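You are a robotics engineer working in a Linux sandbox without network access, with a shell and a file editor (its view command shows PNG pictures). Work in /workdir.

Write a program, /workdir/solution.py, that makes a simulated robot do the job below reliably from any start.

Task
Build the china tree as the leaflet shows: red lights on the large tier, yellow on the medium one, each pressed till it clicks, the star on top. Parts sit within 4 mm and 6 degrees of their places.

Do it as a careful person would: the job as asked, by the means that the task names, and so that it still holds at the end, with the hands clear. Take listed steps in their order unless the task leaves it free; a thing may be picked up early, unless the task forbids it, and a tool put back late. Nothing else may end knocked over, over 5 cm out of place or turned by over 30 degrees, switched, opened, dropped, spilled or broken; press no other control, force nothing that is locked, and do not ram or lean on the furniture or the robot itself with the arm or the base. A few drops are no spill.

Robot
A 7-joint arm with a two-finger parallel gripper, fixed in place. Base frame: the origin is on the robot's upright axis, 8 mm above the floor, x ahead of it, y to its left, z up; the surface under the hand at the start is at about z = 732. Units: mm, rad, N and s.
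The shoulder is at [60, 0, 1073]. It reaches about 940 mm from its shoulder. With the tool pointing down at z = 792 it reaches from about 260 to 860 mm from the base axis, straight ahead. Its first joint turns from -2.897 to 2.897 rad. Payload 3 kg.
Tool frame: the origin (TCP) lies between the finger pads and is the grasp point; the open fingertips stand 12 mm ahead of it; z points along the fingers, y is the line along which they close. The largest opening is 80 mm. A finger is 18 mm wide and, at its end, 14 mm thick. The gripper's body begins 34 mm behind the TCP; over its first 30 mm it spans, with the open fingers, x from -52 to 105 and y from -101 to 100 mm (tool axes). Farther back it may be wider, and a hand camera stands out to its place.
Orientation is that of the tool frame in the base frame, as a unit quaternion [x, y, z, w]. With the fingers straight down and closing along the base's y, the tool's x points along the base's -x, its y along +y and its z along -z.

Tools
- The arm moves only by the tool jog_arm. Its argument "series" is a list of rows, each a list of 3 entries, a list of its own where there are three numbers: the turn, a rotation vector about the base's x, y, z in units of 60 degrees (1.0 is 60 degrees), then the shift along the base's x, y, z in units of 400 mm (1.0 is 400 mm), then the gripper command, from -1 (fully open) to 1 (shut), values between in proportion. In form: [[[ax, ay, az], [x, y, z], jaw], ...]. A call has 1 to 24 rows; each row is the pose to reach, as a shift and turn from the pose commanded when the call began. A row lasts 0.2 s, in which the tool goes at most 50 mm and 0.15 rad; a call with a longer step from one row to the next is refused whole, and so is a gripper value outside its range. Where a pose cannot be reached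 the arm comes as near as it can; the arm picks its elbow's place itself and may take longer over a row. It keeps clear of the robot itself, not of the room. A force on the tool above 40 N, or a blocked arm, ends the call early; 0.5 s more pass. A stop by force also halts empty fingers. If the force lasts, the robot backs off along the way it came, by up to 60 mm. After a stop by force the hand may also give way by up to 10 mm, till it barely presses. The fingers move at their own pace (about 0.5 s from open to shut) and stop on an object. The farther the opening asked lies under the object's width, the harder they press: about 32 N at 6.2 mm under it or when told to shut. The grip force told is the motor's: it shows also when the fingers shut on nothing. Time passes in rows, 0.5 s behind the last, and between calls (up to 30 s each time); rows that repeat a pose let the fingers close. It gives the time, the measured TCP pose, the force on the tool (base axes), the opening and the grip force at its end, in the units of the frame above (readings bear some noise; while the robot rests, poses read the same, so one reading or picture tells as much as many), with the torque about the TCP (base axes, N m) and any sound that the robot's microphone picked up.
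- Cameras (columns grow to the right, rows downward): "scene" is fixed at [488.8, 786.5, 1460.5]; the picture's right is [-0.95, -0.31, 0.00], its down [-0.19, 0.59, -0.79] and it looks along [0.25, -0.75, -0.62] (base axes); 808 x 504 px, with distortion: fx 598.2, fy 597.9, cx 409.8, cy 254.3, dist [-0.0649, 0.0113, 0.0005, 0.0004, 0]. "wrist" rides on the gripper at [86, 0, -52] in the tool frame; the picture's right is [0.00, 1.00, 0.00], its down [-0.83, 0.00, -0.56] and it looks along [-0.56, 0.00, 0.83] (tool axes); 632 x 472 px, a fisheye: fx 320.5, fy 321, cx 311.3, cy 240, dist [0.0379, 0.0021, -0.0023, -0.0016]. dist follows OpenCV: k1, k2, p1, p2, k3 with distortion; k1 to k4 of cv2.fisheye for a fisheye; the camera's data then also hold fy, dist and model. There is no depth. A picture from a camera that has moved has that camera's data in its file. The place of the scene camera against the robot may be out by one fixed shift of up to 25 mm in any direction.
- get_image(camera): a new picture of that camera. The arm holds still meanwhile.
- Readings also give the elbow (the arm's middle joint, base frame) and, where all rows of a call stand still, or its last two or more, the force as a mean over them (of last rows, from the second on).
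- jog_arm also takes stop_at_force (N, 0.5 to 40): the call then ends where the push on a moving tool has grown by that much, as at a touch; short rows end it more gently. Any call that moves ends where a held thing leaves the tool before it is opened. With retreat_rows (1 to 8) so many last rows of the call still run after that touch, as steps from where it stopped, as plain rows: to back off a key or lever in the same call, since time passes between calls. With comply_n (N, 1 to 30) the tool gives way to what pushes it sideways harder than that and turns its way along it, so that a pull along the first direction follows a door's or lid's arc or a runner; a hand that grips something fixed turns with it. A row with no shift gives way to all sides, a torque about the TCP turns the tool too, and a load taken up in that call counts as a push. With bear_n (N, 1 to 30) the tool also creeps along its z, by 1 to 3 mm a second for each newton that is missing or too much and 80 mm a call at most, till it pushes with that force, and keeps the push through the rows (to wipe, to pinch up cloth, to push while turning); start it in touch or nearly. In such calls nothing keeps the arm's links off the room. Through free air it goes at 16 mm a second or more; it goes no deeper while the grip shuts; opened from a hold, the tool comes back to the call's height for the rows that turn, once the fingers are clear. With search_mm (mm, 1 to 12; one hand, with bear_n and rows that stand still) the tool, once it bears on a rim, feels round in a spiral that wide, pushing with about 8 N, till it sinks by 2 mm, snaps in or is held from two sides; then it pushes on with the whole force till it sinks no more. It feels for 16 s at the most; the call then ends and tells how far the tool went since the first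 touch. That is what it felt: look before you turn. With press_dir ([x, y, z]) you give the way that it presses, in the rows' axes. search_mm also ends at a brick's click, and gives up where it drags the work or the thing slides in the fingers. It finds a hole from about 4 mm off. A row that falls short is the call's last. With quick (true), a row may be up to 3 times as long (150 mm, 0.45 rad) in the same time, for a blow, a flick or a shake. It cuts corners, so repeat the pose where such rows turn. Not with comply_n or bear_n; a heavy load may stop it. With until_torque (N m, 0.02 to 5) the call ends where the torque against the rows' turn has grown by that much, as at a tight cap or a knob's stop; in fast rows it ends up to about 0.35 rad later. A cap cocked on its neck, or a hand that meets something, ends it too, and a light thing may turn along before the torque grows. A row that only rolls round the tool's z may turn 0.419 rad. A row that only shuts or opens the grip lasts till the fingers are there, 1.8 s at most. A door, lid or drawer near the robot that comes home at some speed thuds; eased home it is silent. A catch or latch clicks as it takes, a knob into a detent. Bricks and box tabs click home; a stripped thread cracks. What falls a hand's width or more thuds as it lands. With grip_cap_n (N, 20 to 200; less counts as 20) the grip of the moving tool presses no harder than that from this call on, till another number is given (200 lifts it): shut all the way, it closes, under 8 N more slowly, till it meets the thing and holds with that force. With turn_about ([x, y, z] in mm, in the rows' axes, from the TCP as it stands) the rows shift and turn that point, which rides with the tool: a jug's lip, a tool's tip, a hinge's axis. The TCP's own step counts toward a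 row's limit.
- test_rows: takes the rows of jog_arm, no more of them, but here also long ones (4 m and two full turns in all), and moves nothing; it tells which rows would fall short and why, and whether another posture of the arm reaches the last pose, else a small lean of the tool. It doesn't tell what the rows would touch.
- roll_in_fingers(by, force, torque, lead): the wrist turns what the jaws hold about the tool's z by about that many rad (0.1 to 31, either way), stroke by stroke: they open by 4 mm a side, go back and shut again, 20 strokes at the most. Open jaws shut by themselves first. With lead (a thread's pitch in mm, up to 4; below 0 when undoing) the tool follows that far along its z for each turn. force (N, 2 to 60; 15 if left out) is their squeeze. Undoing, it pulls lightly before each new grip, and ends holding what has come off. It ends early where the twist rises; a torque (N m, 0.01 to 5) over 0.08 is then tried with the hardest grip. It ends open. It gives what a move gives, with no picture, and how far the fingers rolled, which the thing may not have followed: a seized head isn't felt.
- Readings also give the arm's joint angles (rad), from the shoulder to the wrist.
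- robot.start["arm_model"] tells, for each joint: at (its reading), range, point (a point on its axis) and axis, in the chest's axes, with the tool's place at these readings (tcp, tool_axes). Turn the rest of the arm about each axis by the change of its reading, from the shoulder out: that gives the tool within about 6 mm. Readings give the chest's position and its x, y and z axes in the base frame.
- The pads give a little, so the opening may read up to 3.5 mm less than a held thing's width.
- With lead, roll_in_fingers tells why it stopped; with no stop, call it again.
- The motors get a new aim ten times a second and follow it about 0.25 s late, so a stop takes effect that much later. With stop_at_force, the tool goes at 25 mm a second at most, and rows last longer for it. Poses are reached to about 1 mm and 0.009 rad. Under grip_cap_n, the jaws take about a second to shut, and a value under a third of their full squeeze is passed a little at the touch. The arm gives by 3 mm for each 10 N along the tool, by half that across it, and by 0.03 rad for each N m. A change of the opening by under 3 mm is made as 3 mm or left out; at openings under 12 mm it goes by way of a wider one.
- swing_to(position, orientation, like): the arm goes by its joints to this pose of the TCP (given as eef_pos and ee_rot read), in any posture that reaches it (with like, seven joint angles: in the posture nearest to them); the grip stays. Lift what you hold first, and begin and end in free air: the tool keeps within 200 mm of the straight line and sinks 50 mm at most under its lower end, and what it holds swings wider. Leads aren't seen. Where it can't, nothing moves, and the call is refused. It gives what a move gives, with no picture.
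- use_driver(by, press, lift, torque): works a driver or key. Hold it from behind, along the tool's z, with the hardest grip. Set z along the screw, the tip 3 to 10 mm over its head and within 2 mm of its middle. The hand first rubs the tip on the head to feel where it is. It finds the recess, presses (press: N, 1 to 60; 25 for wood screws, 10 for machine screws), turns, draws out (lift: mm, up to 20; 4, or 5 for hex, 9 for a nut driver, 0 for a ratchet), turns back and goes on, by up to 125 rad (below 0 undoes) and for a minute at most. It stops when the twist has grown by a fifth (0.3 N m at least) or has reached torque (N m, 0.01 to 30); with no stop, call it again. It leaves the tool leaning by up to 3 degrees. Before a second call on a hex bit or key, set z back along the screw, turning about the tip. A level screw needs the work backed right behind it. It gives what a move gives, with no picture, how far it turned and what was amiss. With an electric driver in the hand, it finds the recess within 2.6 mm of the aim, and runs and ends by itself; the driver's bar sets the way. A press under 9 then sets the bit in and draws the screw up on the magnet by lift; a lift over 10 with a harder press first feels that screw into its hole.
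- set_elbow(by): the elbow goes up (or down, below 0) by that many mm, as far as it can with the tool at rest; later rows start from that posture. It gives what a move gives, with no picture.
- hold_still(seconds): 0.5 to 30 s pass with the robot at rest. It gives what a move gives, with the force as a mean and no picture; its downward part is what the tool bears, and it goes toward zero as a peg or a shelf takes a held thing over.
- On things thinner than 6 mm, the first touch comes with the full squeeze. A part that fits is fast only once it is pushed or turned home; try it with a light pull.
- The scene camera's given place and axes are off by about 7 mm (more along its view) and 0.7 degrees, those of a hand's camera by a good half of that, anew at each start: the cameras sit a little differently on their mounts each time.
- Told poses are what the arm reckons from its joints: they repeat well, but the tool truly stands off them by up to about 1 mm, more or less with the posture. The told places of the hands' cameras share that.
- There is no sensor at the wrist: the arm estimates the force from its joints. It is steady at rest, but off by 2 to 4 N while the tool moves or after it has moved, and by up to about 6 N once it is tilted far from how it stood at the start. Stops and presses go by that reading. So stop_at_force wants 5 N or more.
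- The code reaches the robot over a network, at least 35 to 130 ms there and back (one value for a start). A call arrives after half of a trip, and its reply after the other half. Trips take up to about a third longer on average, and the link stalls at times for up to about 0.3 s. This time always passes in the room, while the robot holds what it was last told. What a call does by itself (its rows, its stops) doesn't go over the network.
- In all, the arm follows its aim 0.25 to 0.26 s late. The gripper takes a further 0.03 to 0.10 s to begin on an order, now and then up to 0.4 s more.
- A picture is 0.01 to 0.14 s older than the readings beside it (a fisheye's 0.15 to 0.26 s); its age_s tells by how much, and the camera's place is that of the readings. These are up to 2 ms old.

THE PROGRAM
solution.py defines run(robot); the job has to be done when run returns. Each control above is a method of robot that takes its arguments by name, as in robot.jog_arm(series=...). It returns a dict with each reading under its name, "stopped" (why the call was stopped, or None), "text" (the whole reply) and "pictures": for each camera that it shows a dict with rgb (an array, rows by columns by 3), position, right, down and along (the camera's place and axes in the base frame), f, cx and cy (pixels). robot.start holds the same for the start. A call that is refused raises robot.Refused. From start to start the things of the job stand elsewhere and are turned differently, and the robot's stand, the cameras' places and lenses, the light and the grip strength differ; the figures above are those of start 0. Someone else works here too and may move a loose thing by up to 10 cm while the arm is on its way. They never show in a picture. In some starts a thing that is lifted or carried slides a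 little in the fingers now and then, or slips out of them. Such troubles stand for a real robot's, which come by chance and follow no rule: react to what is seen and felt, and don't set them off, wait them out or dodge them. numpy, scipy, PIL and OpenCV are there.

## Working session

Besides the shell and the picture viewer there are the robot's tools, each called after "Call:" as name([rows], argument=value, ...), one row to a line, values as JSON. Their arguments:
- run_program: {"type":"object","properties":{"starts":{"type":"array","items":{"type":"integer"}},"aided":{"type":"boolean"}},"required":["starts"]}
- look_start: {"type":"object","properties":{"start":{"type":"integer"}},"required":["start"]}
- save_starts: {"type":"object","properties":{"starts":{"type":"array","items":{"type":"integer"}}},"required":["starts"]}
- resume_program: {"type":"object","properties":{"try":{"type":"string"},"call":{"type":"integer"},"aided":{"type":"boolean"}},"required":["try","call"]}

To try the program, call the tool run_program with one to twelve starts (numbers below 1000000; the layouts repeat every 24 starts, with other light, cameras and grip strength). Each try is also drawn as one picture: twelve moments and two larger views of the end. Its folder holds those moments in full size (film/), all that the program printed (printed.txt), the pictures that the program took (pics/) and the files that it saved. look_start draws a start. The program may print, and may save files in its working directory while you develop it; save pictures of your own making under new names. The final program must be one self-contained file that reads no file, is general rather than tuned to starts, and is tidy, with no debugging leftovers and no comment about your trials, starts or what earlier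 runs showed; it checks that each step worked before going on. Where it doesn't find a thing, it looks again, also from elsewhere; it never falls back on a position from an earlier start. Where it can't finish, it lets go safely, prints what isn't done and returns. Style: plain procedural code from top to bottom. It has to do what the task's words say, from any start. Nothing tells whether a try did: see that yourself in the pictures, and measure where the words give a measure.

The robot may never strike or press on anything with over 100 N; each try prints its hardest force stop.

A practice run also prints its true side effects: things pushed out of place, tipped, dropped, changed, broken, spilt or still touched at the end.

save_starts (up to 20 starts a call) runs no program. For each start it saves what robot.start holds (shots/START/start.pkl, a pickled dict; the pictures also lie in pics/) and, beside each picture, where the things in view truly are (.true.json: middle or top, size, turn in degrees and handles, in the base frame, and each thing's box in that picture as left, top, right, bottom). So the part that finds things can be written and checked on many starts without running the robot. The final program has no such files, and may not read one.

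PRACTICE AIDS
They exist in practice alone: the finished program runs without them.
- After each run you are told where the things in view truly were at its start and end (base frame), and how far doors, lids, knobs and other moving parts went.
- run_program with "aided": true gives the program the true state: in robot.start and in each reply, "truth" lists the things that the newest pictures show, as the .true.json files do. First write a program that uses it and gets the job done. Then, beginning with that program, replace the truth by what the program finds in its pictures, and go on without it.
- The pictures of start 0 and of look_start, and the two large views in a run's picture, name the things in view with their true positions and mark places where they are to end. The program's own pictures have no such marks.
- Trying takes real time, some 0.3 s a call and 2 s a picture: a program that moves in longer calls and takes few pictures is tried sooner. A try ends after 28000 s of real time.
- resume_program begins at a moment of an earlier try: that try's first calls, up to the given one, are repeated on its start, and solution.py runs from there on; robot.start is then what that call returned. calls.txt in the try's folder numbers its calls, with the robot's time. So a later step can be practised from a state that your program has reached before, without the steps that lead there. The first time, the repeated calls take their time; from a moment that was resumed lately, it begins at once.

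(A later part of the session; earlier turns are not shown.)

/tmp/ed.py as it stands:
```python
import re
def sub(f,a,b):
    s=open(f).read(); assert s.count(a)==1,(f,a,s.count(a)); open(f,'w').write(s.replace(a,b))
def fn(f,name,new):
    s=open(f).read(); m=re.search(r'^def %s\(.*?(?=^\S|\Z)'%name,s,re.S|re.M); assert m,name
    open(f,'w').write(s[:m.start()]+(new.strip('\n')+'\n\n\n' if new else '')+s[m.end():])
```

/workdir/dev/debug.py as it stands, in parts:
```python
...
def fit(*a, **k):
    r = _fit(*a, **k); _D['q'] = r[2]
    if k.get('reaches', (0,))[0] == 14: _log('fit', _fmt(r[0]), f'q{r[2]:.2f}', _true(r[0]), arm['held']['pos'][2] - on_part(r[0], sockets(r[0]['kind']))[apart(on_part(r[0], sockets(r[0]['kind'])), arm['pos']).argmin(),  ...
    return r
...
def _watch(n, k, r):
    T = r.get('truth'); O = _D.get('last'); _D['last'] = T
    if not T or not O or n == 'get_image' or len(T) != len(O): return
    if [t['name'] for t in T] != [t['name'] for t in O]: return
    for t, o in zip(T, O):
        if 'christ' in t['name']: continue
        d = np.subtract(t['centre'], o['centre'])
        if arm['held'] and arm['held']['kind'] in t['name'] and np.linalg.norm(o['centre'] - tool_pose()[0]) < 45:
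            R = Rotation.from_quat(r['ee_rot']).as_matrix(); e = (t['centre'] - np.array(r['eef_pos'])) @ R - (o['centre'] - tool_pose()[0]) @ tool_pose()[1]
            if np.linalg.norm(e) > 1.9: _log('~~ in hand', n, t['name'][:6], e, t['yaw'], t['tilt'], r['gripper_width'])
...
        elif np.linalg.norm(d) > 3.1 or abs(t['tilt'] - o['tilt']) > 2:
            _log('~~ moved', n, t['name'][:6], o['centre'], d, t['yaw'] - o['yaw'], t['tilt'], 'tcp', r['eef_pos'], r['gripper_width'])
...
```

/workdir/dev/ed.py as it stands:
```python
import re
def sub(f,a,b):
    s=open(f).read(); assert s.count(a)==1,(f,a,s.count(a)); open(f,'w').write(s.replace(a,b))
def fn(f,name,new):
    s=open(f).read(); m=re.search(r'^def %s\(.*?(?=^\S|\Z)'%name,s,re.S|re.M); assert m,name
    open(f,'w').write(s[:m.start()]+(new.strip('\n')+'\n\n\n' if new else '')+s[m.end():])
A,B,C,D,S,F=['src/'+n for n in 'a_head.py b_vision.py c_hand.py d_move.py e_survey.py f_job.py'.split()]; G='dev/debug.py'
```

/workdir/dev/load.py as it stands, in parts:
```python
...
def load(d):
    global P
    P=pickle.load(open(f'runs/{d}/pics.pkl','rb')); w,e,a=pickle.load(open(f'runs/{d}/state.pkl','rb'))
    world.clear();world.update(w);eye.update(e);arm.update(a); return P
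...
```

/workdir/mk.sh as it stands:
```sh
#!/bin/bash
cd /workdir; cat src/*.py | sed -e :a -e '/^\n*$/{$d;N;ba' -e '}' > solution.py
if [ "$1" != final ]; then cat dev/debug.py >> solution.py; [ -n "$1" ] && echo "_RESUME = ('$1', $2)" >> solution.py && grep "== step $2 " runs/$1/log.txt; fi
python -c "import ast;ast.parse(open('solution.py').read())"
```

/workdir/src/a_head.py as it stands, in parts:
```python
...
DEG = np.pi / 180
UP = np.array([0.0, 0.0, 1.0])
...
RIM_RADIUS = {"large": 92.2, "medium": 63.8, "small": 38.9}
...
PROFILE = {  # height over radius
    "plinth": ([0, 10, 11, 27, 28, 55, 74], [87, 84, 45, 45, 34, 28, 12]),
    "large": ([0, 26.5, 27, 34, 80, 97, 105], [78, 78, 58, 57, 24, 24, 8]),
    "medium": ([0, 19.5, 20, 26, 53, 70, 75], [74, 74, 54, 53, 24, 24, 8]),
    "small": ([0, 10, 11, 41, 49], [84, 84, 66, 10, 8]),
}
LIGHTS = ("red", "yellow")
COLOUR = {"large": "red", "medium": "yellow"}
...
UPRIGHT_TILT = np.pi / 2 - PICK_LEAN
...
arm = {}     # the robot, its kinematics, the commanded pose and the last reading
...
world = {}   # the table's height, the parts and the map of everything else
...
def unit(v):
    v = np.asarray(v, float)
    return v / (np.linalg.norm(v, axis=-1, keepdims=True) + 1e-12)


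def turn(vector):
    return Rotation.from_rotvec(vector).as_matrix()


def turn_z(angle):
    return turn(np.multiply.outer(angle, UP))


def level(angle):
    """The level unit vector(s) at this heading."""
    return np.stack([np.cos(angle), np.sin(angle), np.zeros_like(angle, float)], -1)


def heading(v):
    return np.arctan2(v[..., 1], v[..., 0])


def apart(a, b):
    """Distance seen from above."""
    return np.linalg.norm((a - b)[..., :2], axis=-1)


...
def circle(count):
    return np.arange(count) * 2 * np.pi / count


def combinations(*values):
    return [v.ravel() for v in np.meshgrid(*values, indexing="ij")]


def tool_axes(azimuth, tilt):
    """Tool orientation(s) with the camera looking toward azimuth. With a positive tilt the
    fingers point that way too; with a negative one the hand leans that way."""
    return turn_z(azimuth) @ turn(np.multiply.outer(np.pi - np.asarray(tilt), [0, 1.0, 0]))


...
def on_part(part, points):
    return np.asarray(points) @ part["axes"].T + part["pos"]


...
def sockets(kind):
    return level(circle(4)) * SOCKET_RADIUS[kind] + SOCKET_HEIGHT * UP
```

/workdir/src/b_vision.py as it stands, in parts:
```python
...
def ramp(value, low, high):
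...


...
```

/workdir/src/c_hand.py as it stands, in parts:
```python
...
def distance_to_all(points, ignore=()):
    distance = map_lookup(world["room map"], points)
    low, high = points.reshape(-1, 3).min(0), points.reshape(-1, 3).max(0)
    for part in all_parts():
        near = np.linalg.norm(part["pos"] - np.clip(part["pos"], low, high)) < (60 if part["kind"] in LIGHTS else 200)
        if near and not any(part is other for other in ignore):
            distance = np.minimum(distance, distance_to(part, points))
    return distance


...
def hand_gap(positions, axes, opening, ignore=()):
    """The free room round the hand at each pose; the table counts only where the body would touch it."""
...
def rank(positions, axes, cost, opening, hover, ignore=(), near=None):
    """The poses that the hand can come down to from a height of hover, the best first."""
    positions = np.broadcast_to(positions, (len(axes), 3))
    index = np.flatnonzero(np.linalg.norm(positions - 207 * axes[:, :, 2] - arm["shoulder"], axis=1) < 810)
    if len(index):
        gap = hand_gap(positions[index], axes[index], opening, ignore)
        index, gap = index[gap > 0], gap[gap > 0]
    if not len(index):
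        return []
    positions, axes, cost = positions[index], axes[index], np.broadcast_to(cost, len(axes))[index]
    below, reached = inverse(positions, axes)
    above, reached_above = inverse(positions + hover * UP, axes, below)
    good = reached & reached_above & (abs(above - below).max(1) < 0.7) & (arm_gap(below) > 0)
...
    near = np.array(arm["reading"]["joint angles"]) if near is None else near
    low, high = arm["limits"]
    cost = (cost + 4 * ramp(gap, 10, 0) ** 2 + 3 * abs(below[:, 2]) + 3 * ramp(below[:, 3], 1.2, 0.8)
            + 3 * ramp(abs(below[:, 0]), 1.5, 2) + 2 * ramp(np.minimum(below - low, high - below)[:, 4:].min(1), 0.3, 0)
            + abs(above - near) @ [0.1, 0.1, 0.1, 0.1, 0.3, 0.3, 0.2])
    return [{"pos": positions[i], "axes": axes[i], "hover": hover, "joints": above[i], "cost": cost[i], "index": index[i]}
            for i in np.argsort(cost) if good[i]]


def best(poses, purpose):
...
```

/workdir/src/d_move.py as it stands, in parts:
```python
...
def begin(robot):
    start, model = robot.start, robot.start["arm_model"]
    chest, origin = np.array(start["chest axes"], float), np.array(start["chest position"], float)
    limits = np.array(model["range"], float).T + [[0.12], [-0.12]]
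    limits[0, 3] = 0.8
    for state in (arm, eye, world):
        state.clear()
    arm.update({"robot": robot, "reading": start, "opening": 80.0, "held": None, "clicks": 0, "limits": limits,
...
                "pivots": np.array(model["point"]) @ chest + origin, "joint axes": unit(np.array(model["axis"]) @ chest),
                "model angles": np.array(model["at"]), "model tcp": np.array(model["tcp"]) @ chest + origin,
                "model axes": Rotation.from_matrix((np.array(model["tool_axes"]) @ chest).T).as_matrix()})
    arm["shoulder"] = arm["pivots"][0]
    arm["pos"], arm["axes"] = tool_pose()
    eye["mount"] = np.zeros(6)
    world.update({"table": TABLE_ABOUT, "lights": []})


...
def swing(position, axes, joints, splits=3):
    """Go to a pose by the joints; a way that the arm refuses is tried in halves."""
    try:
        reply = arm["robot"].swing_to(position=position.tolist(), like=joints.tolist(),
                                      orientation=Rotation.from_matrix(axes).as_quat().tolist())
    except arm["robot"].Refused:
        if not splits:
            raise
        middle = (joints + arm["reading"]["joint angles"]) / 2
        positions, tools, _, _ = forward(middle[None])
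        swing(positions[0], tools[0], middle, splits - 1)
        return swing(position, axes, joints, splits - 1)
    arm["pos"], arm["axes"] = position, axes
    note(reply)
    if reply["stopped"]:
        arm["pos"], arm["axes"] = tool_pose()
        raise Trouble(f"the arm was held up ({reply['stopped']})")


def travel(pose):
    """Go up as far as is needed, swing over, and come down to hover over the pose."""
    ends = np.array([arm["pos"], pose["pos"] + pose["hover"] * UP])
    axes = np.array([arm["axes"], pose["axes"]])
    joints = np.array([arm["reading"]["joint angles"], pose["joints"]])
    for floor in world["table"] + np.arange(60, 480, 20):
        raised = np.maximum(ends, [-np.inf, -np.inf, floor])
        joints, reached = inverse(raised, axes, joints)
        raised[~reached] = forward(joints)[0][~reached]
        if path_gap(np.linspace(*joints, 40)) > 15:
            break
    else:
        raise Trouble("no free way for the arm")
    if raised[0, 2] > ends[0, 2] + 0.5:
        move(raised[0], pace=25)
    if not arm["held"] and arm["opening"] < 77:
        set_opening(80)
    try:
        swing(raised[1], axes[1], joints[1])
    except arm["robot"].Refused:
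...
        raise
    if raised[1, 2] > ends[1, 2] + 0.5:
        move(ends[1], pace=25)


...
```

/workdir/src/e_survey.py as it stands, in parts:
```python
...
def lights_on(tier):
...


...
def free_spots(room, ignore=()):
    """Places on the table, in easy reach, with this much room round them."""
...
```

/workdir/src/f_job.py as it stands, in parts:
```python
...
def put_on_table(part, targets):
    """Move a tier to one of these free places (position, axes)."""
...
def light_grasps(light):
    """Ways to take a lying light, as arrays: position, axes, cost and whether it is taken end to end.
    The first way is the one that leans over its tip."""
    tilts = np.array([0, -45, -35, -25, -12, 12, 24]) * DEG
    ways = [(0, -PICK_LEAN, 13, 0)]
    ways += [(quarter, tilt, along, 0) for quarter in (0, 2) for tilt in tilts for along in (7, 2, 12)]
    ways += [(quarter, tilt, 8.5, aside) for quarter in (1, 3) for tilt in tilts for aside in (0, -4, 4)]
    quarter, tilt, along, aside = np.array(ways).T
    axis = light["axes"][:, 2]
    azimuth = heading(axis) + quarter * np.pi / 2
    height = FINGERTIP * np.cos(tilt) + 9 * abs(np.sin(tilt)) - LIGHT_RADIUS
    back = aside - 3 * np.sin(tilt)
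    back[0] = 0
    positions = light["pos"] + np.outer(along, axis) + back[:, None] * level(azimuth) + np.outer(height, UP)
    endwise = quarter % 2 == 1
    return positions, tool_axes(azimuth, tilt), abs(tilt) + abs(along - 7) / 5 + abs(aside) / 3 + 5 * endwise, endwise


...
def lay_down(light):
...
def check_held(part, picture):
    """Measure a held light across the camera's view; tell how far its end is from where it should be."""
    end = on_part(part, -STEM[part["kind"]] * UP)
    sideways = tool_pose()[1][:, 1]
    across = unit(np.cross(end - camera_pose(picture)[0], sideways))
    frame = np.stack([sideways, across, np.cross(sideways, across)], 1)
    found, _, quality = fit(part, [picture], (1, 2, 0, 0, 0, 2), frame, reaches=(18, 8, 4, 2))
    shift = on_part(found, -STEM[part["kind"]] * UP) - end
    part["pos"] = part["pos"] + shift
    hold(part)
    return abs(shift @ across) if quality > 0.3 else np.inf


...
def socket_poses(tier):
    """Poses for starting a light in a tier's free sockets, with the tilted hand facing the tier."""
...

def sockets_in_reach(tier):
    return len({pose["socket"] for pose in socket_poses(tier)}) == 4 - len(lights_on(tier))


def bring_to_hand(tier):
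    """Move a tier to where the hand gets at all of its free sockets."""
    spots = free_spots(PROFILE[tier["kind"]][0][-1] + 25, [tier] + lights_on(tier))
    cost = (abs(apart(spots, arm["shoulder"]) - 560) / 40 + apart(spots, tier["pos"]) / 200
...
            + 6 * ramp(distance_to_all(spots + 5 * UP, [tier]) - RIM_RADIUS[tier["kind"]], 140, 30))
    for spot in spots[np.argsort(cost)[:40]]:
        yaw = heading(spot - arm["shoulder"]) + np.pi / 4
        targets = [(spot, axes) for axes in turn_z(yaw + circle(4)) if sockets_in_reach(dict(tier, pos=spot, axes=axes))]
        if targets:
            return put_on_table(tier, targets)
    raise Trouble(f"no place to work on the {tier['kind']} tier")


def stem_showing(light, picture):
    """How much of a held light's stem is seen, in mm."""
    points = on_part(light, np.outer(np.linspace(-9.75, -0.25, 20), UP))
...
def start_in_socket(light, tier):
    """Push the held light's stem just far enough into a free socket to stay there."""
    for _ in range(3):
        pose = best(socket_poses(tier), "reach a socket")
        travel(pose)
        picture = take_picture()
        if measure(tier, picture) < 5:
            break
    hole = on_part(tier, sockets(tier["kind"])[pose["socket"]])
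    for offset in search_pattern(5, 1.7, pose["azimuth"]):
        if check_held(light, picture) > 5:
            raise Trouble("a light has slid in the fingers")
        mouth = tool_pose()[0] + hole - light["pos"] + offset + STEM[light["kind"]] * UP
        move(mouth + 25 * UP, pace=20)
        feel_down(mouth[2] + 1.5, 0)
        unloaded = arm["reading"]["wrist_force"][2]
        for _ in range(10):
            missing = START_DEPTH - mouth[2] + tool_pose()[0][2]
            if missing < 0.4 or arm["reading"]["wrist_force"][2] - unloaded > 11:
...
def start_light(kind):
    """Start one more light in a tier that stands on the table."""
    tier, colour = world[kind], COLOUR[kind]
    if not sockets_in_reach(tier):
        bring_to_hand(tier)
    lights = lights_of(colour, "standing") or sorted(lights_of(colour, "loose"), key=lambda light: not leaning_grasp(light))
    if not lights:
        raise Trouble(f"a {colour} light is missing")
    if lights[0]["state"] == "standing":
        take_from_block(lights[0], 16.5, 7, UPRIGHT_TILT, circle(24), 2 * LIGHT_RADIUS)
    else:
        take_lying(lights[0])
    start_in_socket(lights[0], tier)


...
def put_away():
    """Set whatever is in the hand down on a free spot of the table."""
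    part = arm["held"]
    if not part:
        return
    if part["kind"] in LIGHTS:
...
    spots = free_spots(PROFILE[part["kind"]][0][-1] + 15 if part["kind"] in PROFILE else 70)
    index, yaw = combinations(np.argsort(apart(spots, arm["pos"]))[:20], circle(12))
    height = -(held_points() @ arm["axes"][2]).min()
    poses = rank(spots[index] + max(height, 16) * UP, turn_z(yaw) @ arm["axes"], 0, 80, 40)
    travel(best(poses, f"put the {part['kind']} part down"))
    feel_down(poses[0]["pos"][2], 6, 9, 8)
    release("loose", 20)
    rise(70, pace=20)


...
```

```bash
cd /workdir && cat > /tmp/p.py <<'E'
exec(open('dev/ed.py').read())
sub(C,'''    good &= hand_gap(positions + hover * UP, axes, 80, ignore) > 0
''','''    good &= (hand_gap(positions + hover * UP, axes, 80, ignore) > 0) & (abs(below[:, 0]) < 2.05)
    for refused in arm["refused"]:
        good &= abs(above - refused).max(1) > 0.3
''')
sub(C,'''+ 3 * ramp(below[:, 3], 1.2, 0.8)
            + 2 * ramp(''','''+ 3 * ramp(below[:, 3], 1.2, 0.8)
            + 3 * ramp(abs(below[:, 0]), 1.5, 2) + 2 * ramp(''')
sub(D,'"clicks": 0, "limits": limits,','"clicks": 0, "limits": limits,\n                "refused": [],')
sub(D,'''        if not splits:
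            raise
        middle''','''        if not splits:
            raise
        middle''')
sub(D,'''    swing(raised[1], axes[1], joints[1])
''','''    try:
        swing(raised[1], axes[1], joints[1])
    except arm["robot"].Refused:
        arm["refused"].append(pose["joints"])
        raise
''')
sub(F,'''    axis = light["axes"][:, 2]
    flatten = turn(np.arcsin(axis[2]) * unit(np.cross(UP, axis)))
    turns = turn_z(yaw[chosen] - heading(axis)) @ flatten
''','''    axis = light["axes"][:, 2]
    down = abs(axis[2]) * axes[:, 2] - UP
    down = unit(down - down @ axis * axis)
    flatten = turn(np.arccos(-down[2]) * unit(np.cross(UP, down)))
    turns = turn_z(yaw[chosen] - heading(flatten @ axis)) @ flatten
''')
sub(F,'check_held(light, picture) > 2.5','check_held(light, picture) > 5')
sub(F,'reaches=(10, 4, 2))','reaches=(18, 8, 4, 2))')
sub(F,'''    if not part:
        return
''','''    if not part:
        return
    if part["kind"] in LIGHTS:
        return lay_down(part)
''')
sub(F,'''+ apart(spots, tier["pos"]) / 200
''','''+ apart(spots, tier["pos"]) / 200
            + 4 * ramp(abs(heading(spots - arm["shoulder"])), 0.9, 1.6)
''')
sub(G,"if k.get('reaches', (0,))[0] >= 12:","if k.get('reaches', (0,))[0] == 14:")
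sub(G,"        elif np.linalg.norm(d) > 2.1 or","        elif arm['held'] and arm['held']['kind'] in COLOUR and COLOUR[arm['held']['kind']] in t['name'] and t['tilt'] < 10: continue\n        elif np.linalg.norm(d) > 3.1 or")
E
python /tmp/p.py && ./mk.sh 029_start0 10
```

```text
 300 == step 10 starting yellow light 1
```

```bash
cd /workdir && sed -n '1,2p;298,302p' runs/029_start0/calls.txt | cut -c1-200
```

```text
1 3.6 s swing_to
2 4.7 s hold_still
298 431.4 s jog_arm
299 432.8 s jog_arm
300 433.8 s jog_arm
301 435.2 s jog_arm
302 436.1 s jog_arm
```

Call:
resume_program(try="029_start0", call=300, aided=true)

```text
start 0: the program ran to its end; ended at 942 s after 346 calls; force stops 0; side effects: none; picture: runs/030_start0/film.png
truly, at the start (base frame, mm): china tree plinth middle [677.0, 57.0, 776.0], turned -90.0 degrees; large tree tier middle [680.0, 318.0, 771.0], turned 12.0 degrees; medium tree tier middle [701.0, -122.0, 769.0], turned -89.0 degrees; small tree tier middle [680.0, -352.0, 774.0], turned -41.0 degrees; tree star middle [542.0, -241.0, 773.0], turned -95.0 degrees; red tree light middle [512.0, -334.0, 738.0], turned 40.0 degrees; red tree light middle [868.0, -222.0, 738.0], turned 155.0 degrees; red tree light middle [406.0, -123.0, 738.0], turned -153.0 degrees; red tree light middle [537.0, 87.0, 738.0], turned 133.0 degrees; yellow tree light middle [824.0, 62.0, 738.0], turned -166.0 degrees; yellow tree light middle [472.0, 16.0, 738.0], turned -60.0 degrees; yellow tree light middle [558.0, 146.0, 738.0], turned -128.0 degrees; yellow tree light middle [443.0, -277.0, 738.0], turned 172.0 degrees; drilled teak block middle [549.0, -159.0, 742.0], turned -95.0 degrees
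truly, at the end (base frame, mm): china tree plinth middle [677.0, 57.0, 776.0], turned -90.0 degrees; large tree tier middle [677.0, 57.0, 805.0], turned 5.0 degrees; medium tree tier middle [676.0, 58.0, 861.0], turned 6.0 degrees; small tree tier middle [676.0, 57.0, 920.0], turned 5.0 degrees; tree star middle [676.0, 56.0, 983.0], turned -84.0 degrees; red tree light middle [608.0, 114.0, 799.0], turned 154.0 degrees; red tree light middle [733.0, 126.0, 799.0], turned 65.0 degrees; red tree light middle [620.0, -11.0, 799.0], turned -129.0 degrees; red tree light middle [745.0, 1.0, 799.0], turned -39.0 degrees; yellow tree light middle [682.0, -4.0, 857.0], turned -25.0 degrees; yellow tree light middle [670.0, 119.0, 857.0], turned 110.0 degrees; yellow tree light middle [738.0, 64.0, 857.0], turned -35.0 degrees; yellow tree light middle [614.0, 52.0, 857.0], turned 169.0 degrees; drilled teak block middle [549.0, -159.0, 742.0], turned -95.0 degrees; china tree leaflet middle [977.0, 254.0, 865.0], turned -93.0 degrees
starting yellow light 1: the medium part slipped out of the fingers
starting yellow light 2: the medium part slipped out of the fingers
The tree is built.
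```

View /workdir/runs/030_start0/film.png

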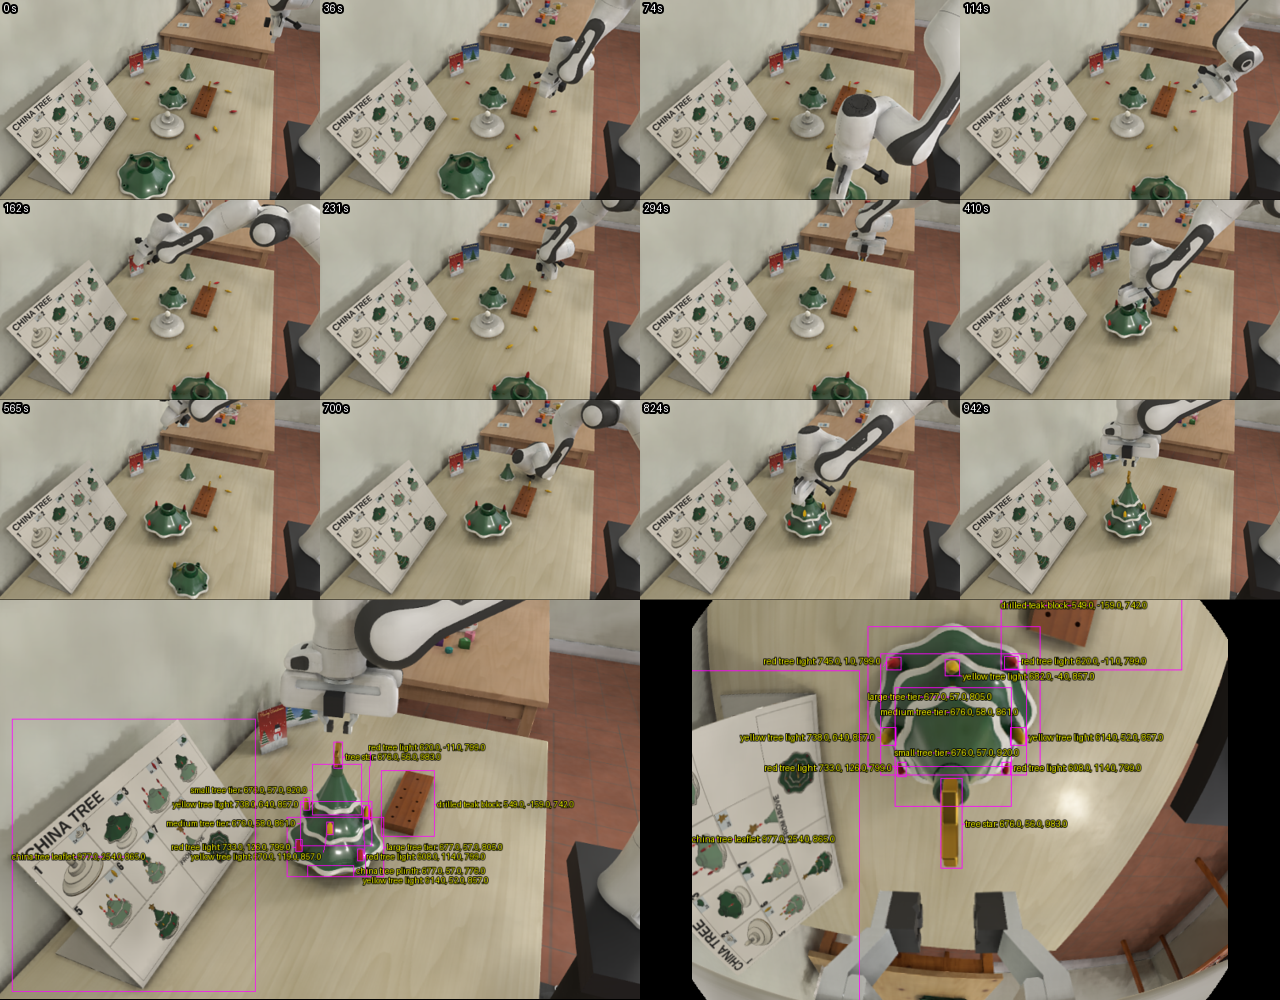

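```bash
cd /workdir && ./lg 030_start0 0 9999 'feel_down\|refind\|grasp\|find_loose' | cut -c1-150
```

```text
 0 == step 10 starting yellow light 1
 0 bring_to_hand medium@[ 700.5 -121.6 732.3]/0.0/0.0
 6 measure medium@[ 701. -122.9 731.4]/0.5/0.2 -> 1.59 q0.77 true[-0. 1. 0.6] y-89.0 t0
 10 * None stopped in row 4: the held thi [700.8, -122.6, 879.2] [0.5, 1.2, -0.9] 0.0
 10 ~~ in hand jog_arm medium [-2.5 -0.6 78.7] -90.0 0 0.0
 10 survey 
 30 bring_to_hand medium@[ 704.5 -121.6 732.3]/0.0/0.0
 33 measure medium@[ 702.7 -121.9 731.2]/-0.7/0.1 -> 2.22 q0.89 true[0.2 0.9 0.8] y-90.0 t0
 44 take_lying yellow@[ 613.8 -408.4 738.5]/-148.0/90.0
 54 start_in_socket yellow@[ 613.8 -406.9 738.2]/-148.0/90.0 medium@[528.5 292.4 732.3]/77.0/0.0
 59 measure medium@[529.3 292.6 732.3]/72.9/0.0 -> 3.05 q0.88 true[-0.3 0.4 -0.3] y-17.0 t0
 59 check_held yellow@[589.7 278.3 855.5]/166.7/0.3 -> 2.12 q0.43 true[-0.6 0.7 -0. ] y-58.0 t1
 68 push -0.2/0 1.5/2 2.1/3 3.2/3 4.9/6 4.9/2 
 69 stem_showing yellow@[587. 273.4 761.4]/166.9/0.1 -> 4.50 q0.43 true[ 0. 0.6 -0.9] y-58.0 t1
 71 == step 11 starting yellow light 2
 71 bring_to_hand medium@[529.3 292.6 732.3]/72.9/0.0
 75 measure medium@[527.7 291.9 731.5]/72.0/0.5 -> 2.19 q0.82 true[0.6 1.2 0.5] y-18.0 t0
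 79 * None stopped in row 3: the held thi [527.1, 291.3, 872.4] [0.0, 0.3, 0.8] 0.0
 79 ~~ in hand jog_arm medium [ 1.9 0.4 72. ] -19.0 0 0.0
 79 survey 
 99 bring_to_hand medium@[528.5 290.4 732.3]/70.0/0.0
 102 measure medium@[528.9 290.6 731.5]/71.1/0.3 -> 1.06 q0.84 true[0.2 1.4 0.5] y-19.0 t0
 112 take_lying yellow@[ 499.6 -400.6 738.5]/-92.0/90.0
 122 start_in_socket yellow@[ 499. -399.9 738.2]/-88.0/90.0 medium@[453.5 392.4 732.3]/89.9/0.0
 127 measure medium@[454.5 392.5 732.3]/90.0/0.0 -> 1.02 q0.85 true[-0.5 1.5 -0.3] y0.0 t0
 127 check_held yellow@[452.5 331.3 857.7]/104.7/0.2 -> 0.53 q0.49 true[ 0.5 0.8 -0.2] y-31.0 t1
 136 push -0.1/1 1.4/2 2.7/3 3.7/4 4.6/5 4.6/1 
 137 stem_showing yellow@[452.8 328.9 761.7]/104.7/0.2 -> 5.50 q0.49 true[ 1.2 1.2 -0.2] y-31.0 t5
 139 == step 12 starting yellow light 3
 139 bring_to_hand medium@[454.5 392.5 732.3]/90.0/0.0
 144 measure medium@[453.9 392.2 731.5]/89.1/0.0 -> 1.21 q0.86 true[0.1 0.8 0.5] y-1.0 t0
 154 take_lying yellow@[467.3 22.7 738.5]/-60.0/90.0
 154 move_aside yellow@[467.3 22.7 738.5]/-60.0/90.0
 162 lay_down yellow@[467.3 22. 738.4]/-60.0/90.0
 168 ~~ moved jog_arm yellow [504.0, -433.0, 739.0] [ 5. -2. -1.] -1.0 90 tcp [502.9, -434.2, 747.0] 23.0
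 181 start_in_socket yellow@[ 503.5 -443.5 738.2]/60.0/90.0 medium@[378.5 467.4 732.3]/100.7/0.0
 186 measure medium@[378.9 467.6 732.3]/100.6/0.0 -> 0.49 q0.80 true[-0.9 0.4 -0.3] y11.0 t0
 186 check_held yellow@[366.4 527.6 857.5]/-109.0/0.2 -> 0.28 q0.43 true[-1.4 -1.6 -1. ] y116.0 t0
 196 push 0.0/1 1.1/2 2.5/3 3.1/4 4.2/6 4.5/7 4.6/2 
 197 stem_showing yellow@[366.5 527.7 761.7]/-109.0/0.2 -> 5.00 q0.43 true[-1.5 -1.7 -1.2] y116.0 t5
 199 == step 13 starting yellow light 4
 199 take_lying yellow@[ 451.5 -279.1 738.5]/172.0/90.0
 199 move_aside yellow@[ 451.5 -279.1 738.5]/172.0/90.0
 209 lay_down yellow@[ 451.5 -279.1 738.5]/172.0/90.0
 215 ~~ moved jog_arm yellow [529.0, -408.0, 739.0] [ 2. -4. -1.] 0.0 90 tcp [530.3, -407.1, 745.5] 23.0
 228 start_in_socket yellow@[ 537.9 -408.9 738.2]/-152.0/90.0 medium@[378.9 467.6 732.3]/100.6/0.0
 233 measure medium@[377.8 465.9 732.3]/101.1/0.0 -> 2.23 q0.84 true[ 0.2 1.1 -0.3] y11.0 t0
 233 check_held yellow@[318.7 456.6 857.9]/40.6/0.1 -> 0.49 q0.51 true[-0.8 0.4 -0.4] y176.0 t1
 243 push -0.4/2 1.0/4 2.3/5 3.0/5 4.2/8 4.7/9 4.5/3 
 244 stem_showing yellow@[315.9 452.3 761.8]/40.6/0.1 -> 5.50 q0.51 true[ 0.1 0.7 -0.3] y176.0 t1
 246 == step 14 the medium tier
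 246 seat_tier medium
 252 measure large@[676.6 56.4 765.8]/50.2/0.2 -> 0.50 q0.93 true[0.5 0.5 0.2] y5.0 t0
 255 measure medium@[377.6 465.3 731.4]/102.1/0.2 -> 1.25 q0.81 true[-0.7 0.7 0.6] y12.0 t0
 263 fit medium@[676.3 56.2 862.3]/96.0/0.4 q0.80 true[-0.2 1.1 0.7] y6.0 t0 
 265 peck [676.8 57.2 892.1] 20.00 -> [0. 0. 0.] 
 270 measure medium@[677.2 56.6 823.5]/94.8/0.4 -> 0.90 q0.83 true[0.1 0.5 0.5] y5.0 t0
 270 is_seated medium -> True 
 270 == step 15 clicking the yellow lights
 270 press_home yellow@[671.8 118.7 847.6]/-5.8/0.4 medium@[677.2 56.6 823.5]/94.8/0.4
 273 measure medium@[677.1 56.5 823.5]/94.8/0.3 -> 0.08 q0.82 true[-0. 0.6 0.5] y5.0 t0
 276 * None [675.6, 72.2, 891.8] [1.3, 1.5, 18.2] 80.0 med861/0 yel861/2 yel861/0 yel862/0
 277 * snap [675.6, 73.2, 889.4] [0.0, -1.4, 21.6] 80.0 med861/0 yel857/1 yel862/0 yel862/1
 277 ~~ moved jog_arm yellow [672.0, 119.0, 861.0] [ 0. 0. -4.] 0.0 1 tcp [675.6, 73.2, 889.4] 80.0
 279 press_home yellow@[614.9 51.2 847.3]/-6.3/0.3 medium@[677.1 56.5 823.5]/94.8/0.3
 283 measure medium@[677.3 56.8 823.8]/95.1/0.6 -> 0.42 q0.84 true[-0.1 0.5 0.2] y5.0 t0
 286 * None [661.7, 55.2, 891.6] [-0.4, -0.3, 18.3] 80.0 med861/0 yel862/3 yel857/1 yel862/1
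 287 * snap [660.1, 55.2, 889.6] [0.3, -0.7, 22.4] 79.7 med862/1 yel863/2 yel858/1 yel857/1
 287 ~~ moved jog_arm yellow [616.0, 52.0, 862.0] [-1. 0. -5.] 0.0 1 tcp [660.1, 55.2, 889.6] 79.7
 289 press_home yellow@[682.6 -5.6 847.3]/5.1/0.6 medium@[677.3 56.8 823.8]/95.1/0.6
 293 measure medium@[676.6 56.9 823.6]/95.3/0.1 -> 0.78 q0.85 true[0.4 1.1 0.4] y5.0 t0
 296 * None [678.0, 41.2, 891.7] [1.6, -0.2, 18.6] 80.0 med861/0 yel862/2 yel861/0 yel857/0
 297 * snap [677.8, 40.5, 889.3] [-0.9, 2.0, 21.7] 79.4 med861/0 yel857/2 yel862/0 yel857/0
 297 ~~ moved jog_arm yellow [683.0, -5.0, 862.0] [ 0. 1. -5.] 0.0 2 tcp [677.8, 40.5, 889.3] 79.4
 299 press_home yellow@[738.7 62.6 847.7]/22.4/0.1 medium@[676.6 56.9 823.6]/95.3/0.1
 303 measure medium@[676. 56.4 823.5]/95.2/0.7 -> 0.85 q0.83 true[0.3 1.3 0.5] y5.0 t0
 306 * None [690.9, 57.9, 892.5] [3.5, 1.0, 19.1] 79.4 med862/1 yel858/2 yel858/1 yel862/1
 307 * snap [692.5, 58.2, 889.1] [-0.1, 0.4, 20.8] 79.7 med861/0 yel857/1 yel857/1 yel857/0
 307 ~~ moved jog_arm yellow [738.0, 64.0, 862.0] [ 0. 0. -5.] 0.0 0 tcp [692.5, 58.2, 889.1] 79.7
 309 == step 16 the small tier
 309 seat_tier small
 313 measure medium@[676. 56.4 823.4]/95.3/0.2 -> 0.09 q0.89 true[-0. 1.4 0.6] y6.0 t0
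 316 measure small@[ 679.3 -352.9 731.8]/3.7/0.2 -> 1.91 q1.00 true[0.8 0.9 0.2] y-41.0 t0
 324 fit small@[676. 55.8 911.9]/48.4/0.6 q0.97 true[-0.3 0.9 0.1] y4.0 t0 
 326 peck [675.6 56. 955.8] 20.00 -> [0. 0. 0.] 
 331 measure small@[675.2 56.5 877.7]/50.3/0.0 -> 1.07 q1.00 true[-0.3 0.5 0.3] y6.0 t0
 331 is_seated small -> True 
 331 == step 17 the star
 331 fit_star 
 331 take_from_block star@[ 541.2 -240.5 752.5]/-94.9/0.1 31.00 0 0.00 [0. 3.1] 7.50
 334 measure block@[ 548.6 -158.8 732.1]/-94.9/0.1 -> 0.42 q1.00 true[ 0.4 -0.3 -0.1] y-95.0 t0
 342 measure small@[675.1 56.3 877.7]/50.3/0.0 -> 0.28 q1.00 true[-0.1 0.7 0.3] y6.0 t0
 344 peck [675.4 56.3 993. ] 13.00 -> [0. 0. 0.] 
 346 end 424.68541955947876 14.826329841 [ 3. -2.2 2.5 0.1 -0.2 0.2]
```

```bash
cd /workdir && cat > /tmp/t.py <<'E'
exec(open('dev/load.py').read())
load('030_start0')
for k in ('plinth','small','block','star'): world[k]['pos']=world[k]['pos']+[3000,0,0]
world['lights']=[]; world['room map']=np.full((1,1,1),300.)
src=open('src/f_job.py').read()
import re
exec(re.search(r'^def socket_poses.*?(?=^\S)',src.replace('< 9]','< 99]'),re.S|re.M).group(0))
for kind,o in (('large','medium'),('medium','large')):
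  world[o]['pos']=np.array([3000.,0,0])
  for h in (0,45,-45):
    print(kind,h)
    for dy in (45,22,0):
        row=[]
        for r in range(420,700,30):
            t=world[kind]; t['pos']=arm['shoulder']*[1,1,0]+r*level(h*DEG)+world['table']*UP; t['axes']=turn_z((h+dy)*DEG)
            ps=socket_poses(t); row.append(max(min([p['cost'] for p in ps if p['socket']==s],default=99) for s in range(4)))
        print(dy,np.round(row,1))
t['pos']=arm['shoulder']*[1,1,0]+560*level(0.)+world['table']*UP; t['axes']=turn_z(45*DEG)
ps=socket_poses(t)
for s in range(4):
    for p in [p for p in ps if p['socket']==s][:2]: print(s,round(p['cost'],1),p['joints'],round(p['azimuth']/DEG))
print(arm['limits'])
E
python /tmp/t.py
```

```text
large 0
45 [9.6 9.  8.4 8.2 8.  7.9 7.9 7.8 7.9 9.9]
22 [ 8.9  8.2  7.8  7.7  7.6  9.1 10.2 99.  99.  99. ]
0 [99.   5.1  5.3  5.4  5.7  6.1 99.  99.  99.  99. ]
large 45
45 [99.   9.4  9.4  9.3  9.2  9.1  9.   8.7  8.5  9.9]
22 [10.1 10.2 10.2 10.1 10.1 10.1 10.7 99.  99.  99. ]
0 [99.   5.2  5.4  5.5  5.8  6.1 99.  99.  99.  99. ]
large -45
45 [8.3 8.3 8.2 8.1 8.  7.8 7.8 7.7 7.8 9.8]
22 [ 7.9  7.9  7.8  7.7  7.5  9.  10.1 99.  99.  99. ]
0 [99.   5.1  5.4  5.5  5.8  6.1 99.  99.  99.  99. ]
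medium 0
45 [9.  8.4 8.2 8.1 8.  7.8 7.7 7.8 7.7 8.1]
22 [ 8.4  7.9  7.8  7.7  7.6  7.4  9.  10.3 99.  99. ]
0 [ 4.9  5.1  5.2  5.5  5.9  5.9  6.1 99.  99.  99. ]
medium 45
45 [99.   9.4  9.3  9.2  9.1  9.3  9.2  9.1  8.2  8.2]
22 [10.1 10.1 10.1 10.   9.9  9.8  9.9 10.6 99.  99. ]
0 [ 5.   5.2  5.3  5.6  5.9  6.   6.2 99.  99.  99. ]
medium -45
45 [8.3 8.3 8.2 8.  7.9 7.7 7.6 7.7 7.6 8.1]
22 [ 7.9  7.9  7.8  7.6  7.5  7.4  8.9 10.2 99.  99. ]
0 [ 5.   5.2  5.3  5.6  5.9  6.   6.2 99.  99.  99. ]
0 4.2 [ 0.11  0.92 -0.01  1.15 -0.1   1.76 -3.28] -165
0 4.6 [ 0.06  0.93  0.    1.14  0.04  1.77 -3.09] -180
1 7.9 [ 1.33  0.59 -1.06  2.34 -0.36  0.57  1.96] -75
1 8.0 [ 1.34  0.53 -1.11  2.44 -0.63  0.36  1.96] -60
2 3.0 [-0.3   0.25  0.08  2.37  1.21  0.7  -2.31] 60
2 3.1 [-0.26  0.22  0.1   2.42  1.48  0.53 -2.3 ] 45
3 2.9 [-0.22  0.81  0.02  1.38  0.35  1.57 -2.67] 135
3 3.0 [-0.25  0.73  0.03  1.53  0.48  1.42 -2.53] 120
[[-2.74 -1.61 -2.74  0.8  -2.74 -0.46 -3.53]
 [ 2.74  1.61  2.74  2.92  2.74  3.    1.96]]
```

```bash
cd /workdir && cat > /tmp/p.py <<'E'
exec(open('dev/ed.py').read())
fn(F,'socket_poses','''
def free_sockets(tier):
    return sorted(set(range(4)) - {light["socket"] for light in lights_on(tier)})


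def socket_poses(tier, which):
    """Poses for starting a light in these sockets, with the tilted hand facing the tier."""
    socket, bearing = combinations(which, np.arange(-75, 76, 15) * DEG)
    holes = on_part(tier, sockets(tier["kind"])[socket])
    azimuth = heading(tier["pos"] - holes) + bearing
    elsewhere = [] if tier is world[tier["kind"]] else [world[tier["kind"]], *lights_on(tier)]
    poses = rank(holes - 8.7 * level(azimuth) + 19 * UP, tool_axes(azimuth, UPRIGHT_TILT), bearing ** 2, 22, 95,
                 elsewhere, near=np.array([0, 0, 0, 2, 0, 0.7, -0.8]))
    return [dict(pose, socket=socket[pose["index"]], azimuth=azimuth[pose["index"]]) for pose in poses]
''')
fn(F,'sockets_in_reach','''
def socket_cost(tier, which):
    """How awkward the worst of these sockets is to get at."""
    poses = socket_poses(tier, which)
    return max(min((pose["cost"] for pose in poses if pose["socket"] == socket), default=np.inf) for socket in which)
''')
fn(F,'bring_to_hand','''
def bring_to_hand(tier):
    """Move a tier to where the hand gets at all of its sockets."""
    spots = free_spots(PROFILE[tier["kind"]][0][-1] + 25, [tier] + lights_on(tier))
    cost = (abs(apart(spots, arm["shoulder"]) - 510) / 30 + apart(spots, tier["pos"]) / 300
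            + 4 * ramp(abs(heading(spots - arm["shoulder"])), 1.0, 1.7)
            + 6 * ramp(distance_to_all(spots + 5 * UP, [tier]) - RIM_RADIUS[tier["kind"]], 140, 30))
    places = []
    for i in np.argsort(cost)[:25]:
        for yaw in heading(spots[i] - arm["shoulder"]) + np.array([0, 45]) * DEG:
            moved = dict(tier, pos=spots[i], axes=turn_z(yaw))
            places.append(dict(moved, cost=cost[i] + 2 * socket_cost(moved, range(4))))
    places = sorted((place for place in places if place["cost"] < np.inf), key=lambda place: place["cost"])
    place = best(places, f"work on the {tier['kind']} tier")
    put_on_table(tier, [(place["pos"], place["axes"] @ quarter) for quarter in turn_z(circle(4))])
''')
sub(F,'best(socket_poses(tier), "reach a socket")','best(socket_poses(tier, free_sockets(tier)), "reach a socket")')
sub(F,'if not sockets_in_reach(tier):','if socket_cost(tier, free_sockets(tier)) > (11 if lights_on(tier) else 8.5):')
E
python /tmp/p.py && ./mk.sh
```

```text
(no output)
```

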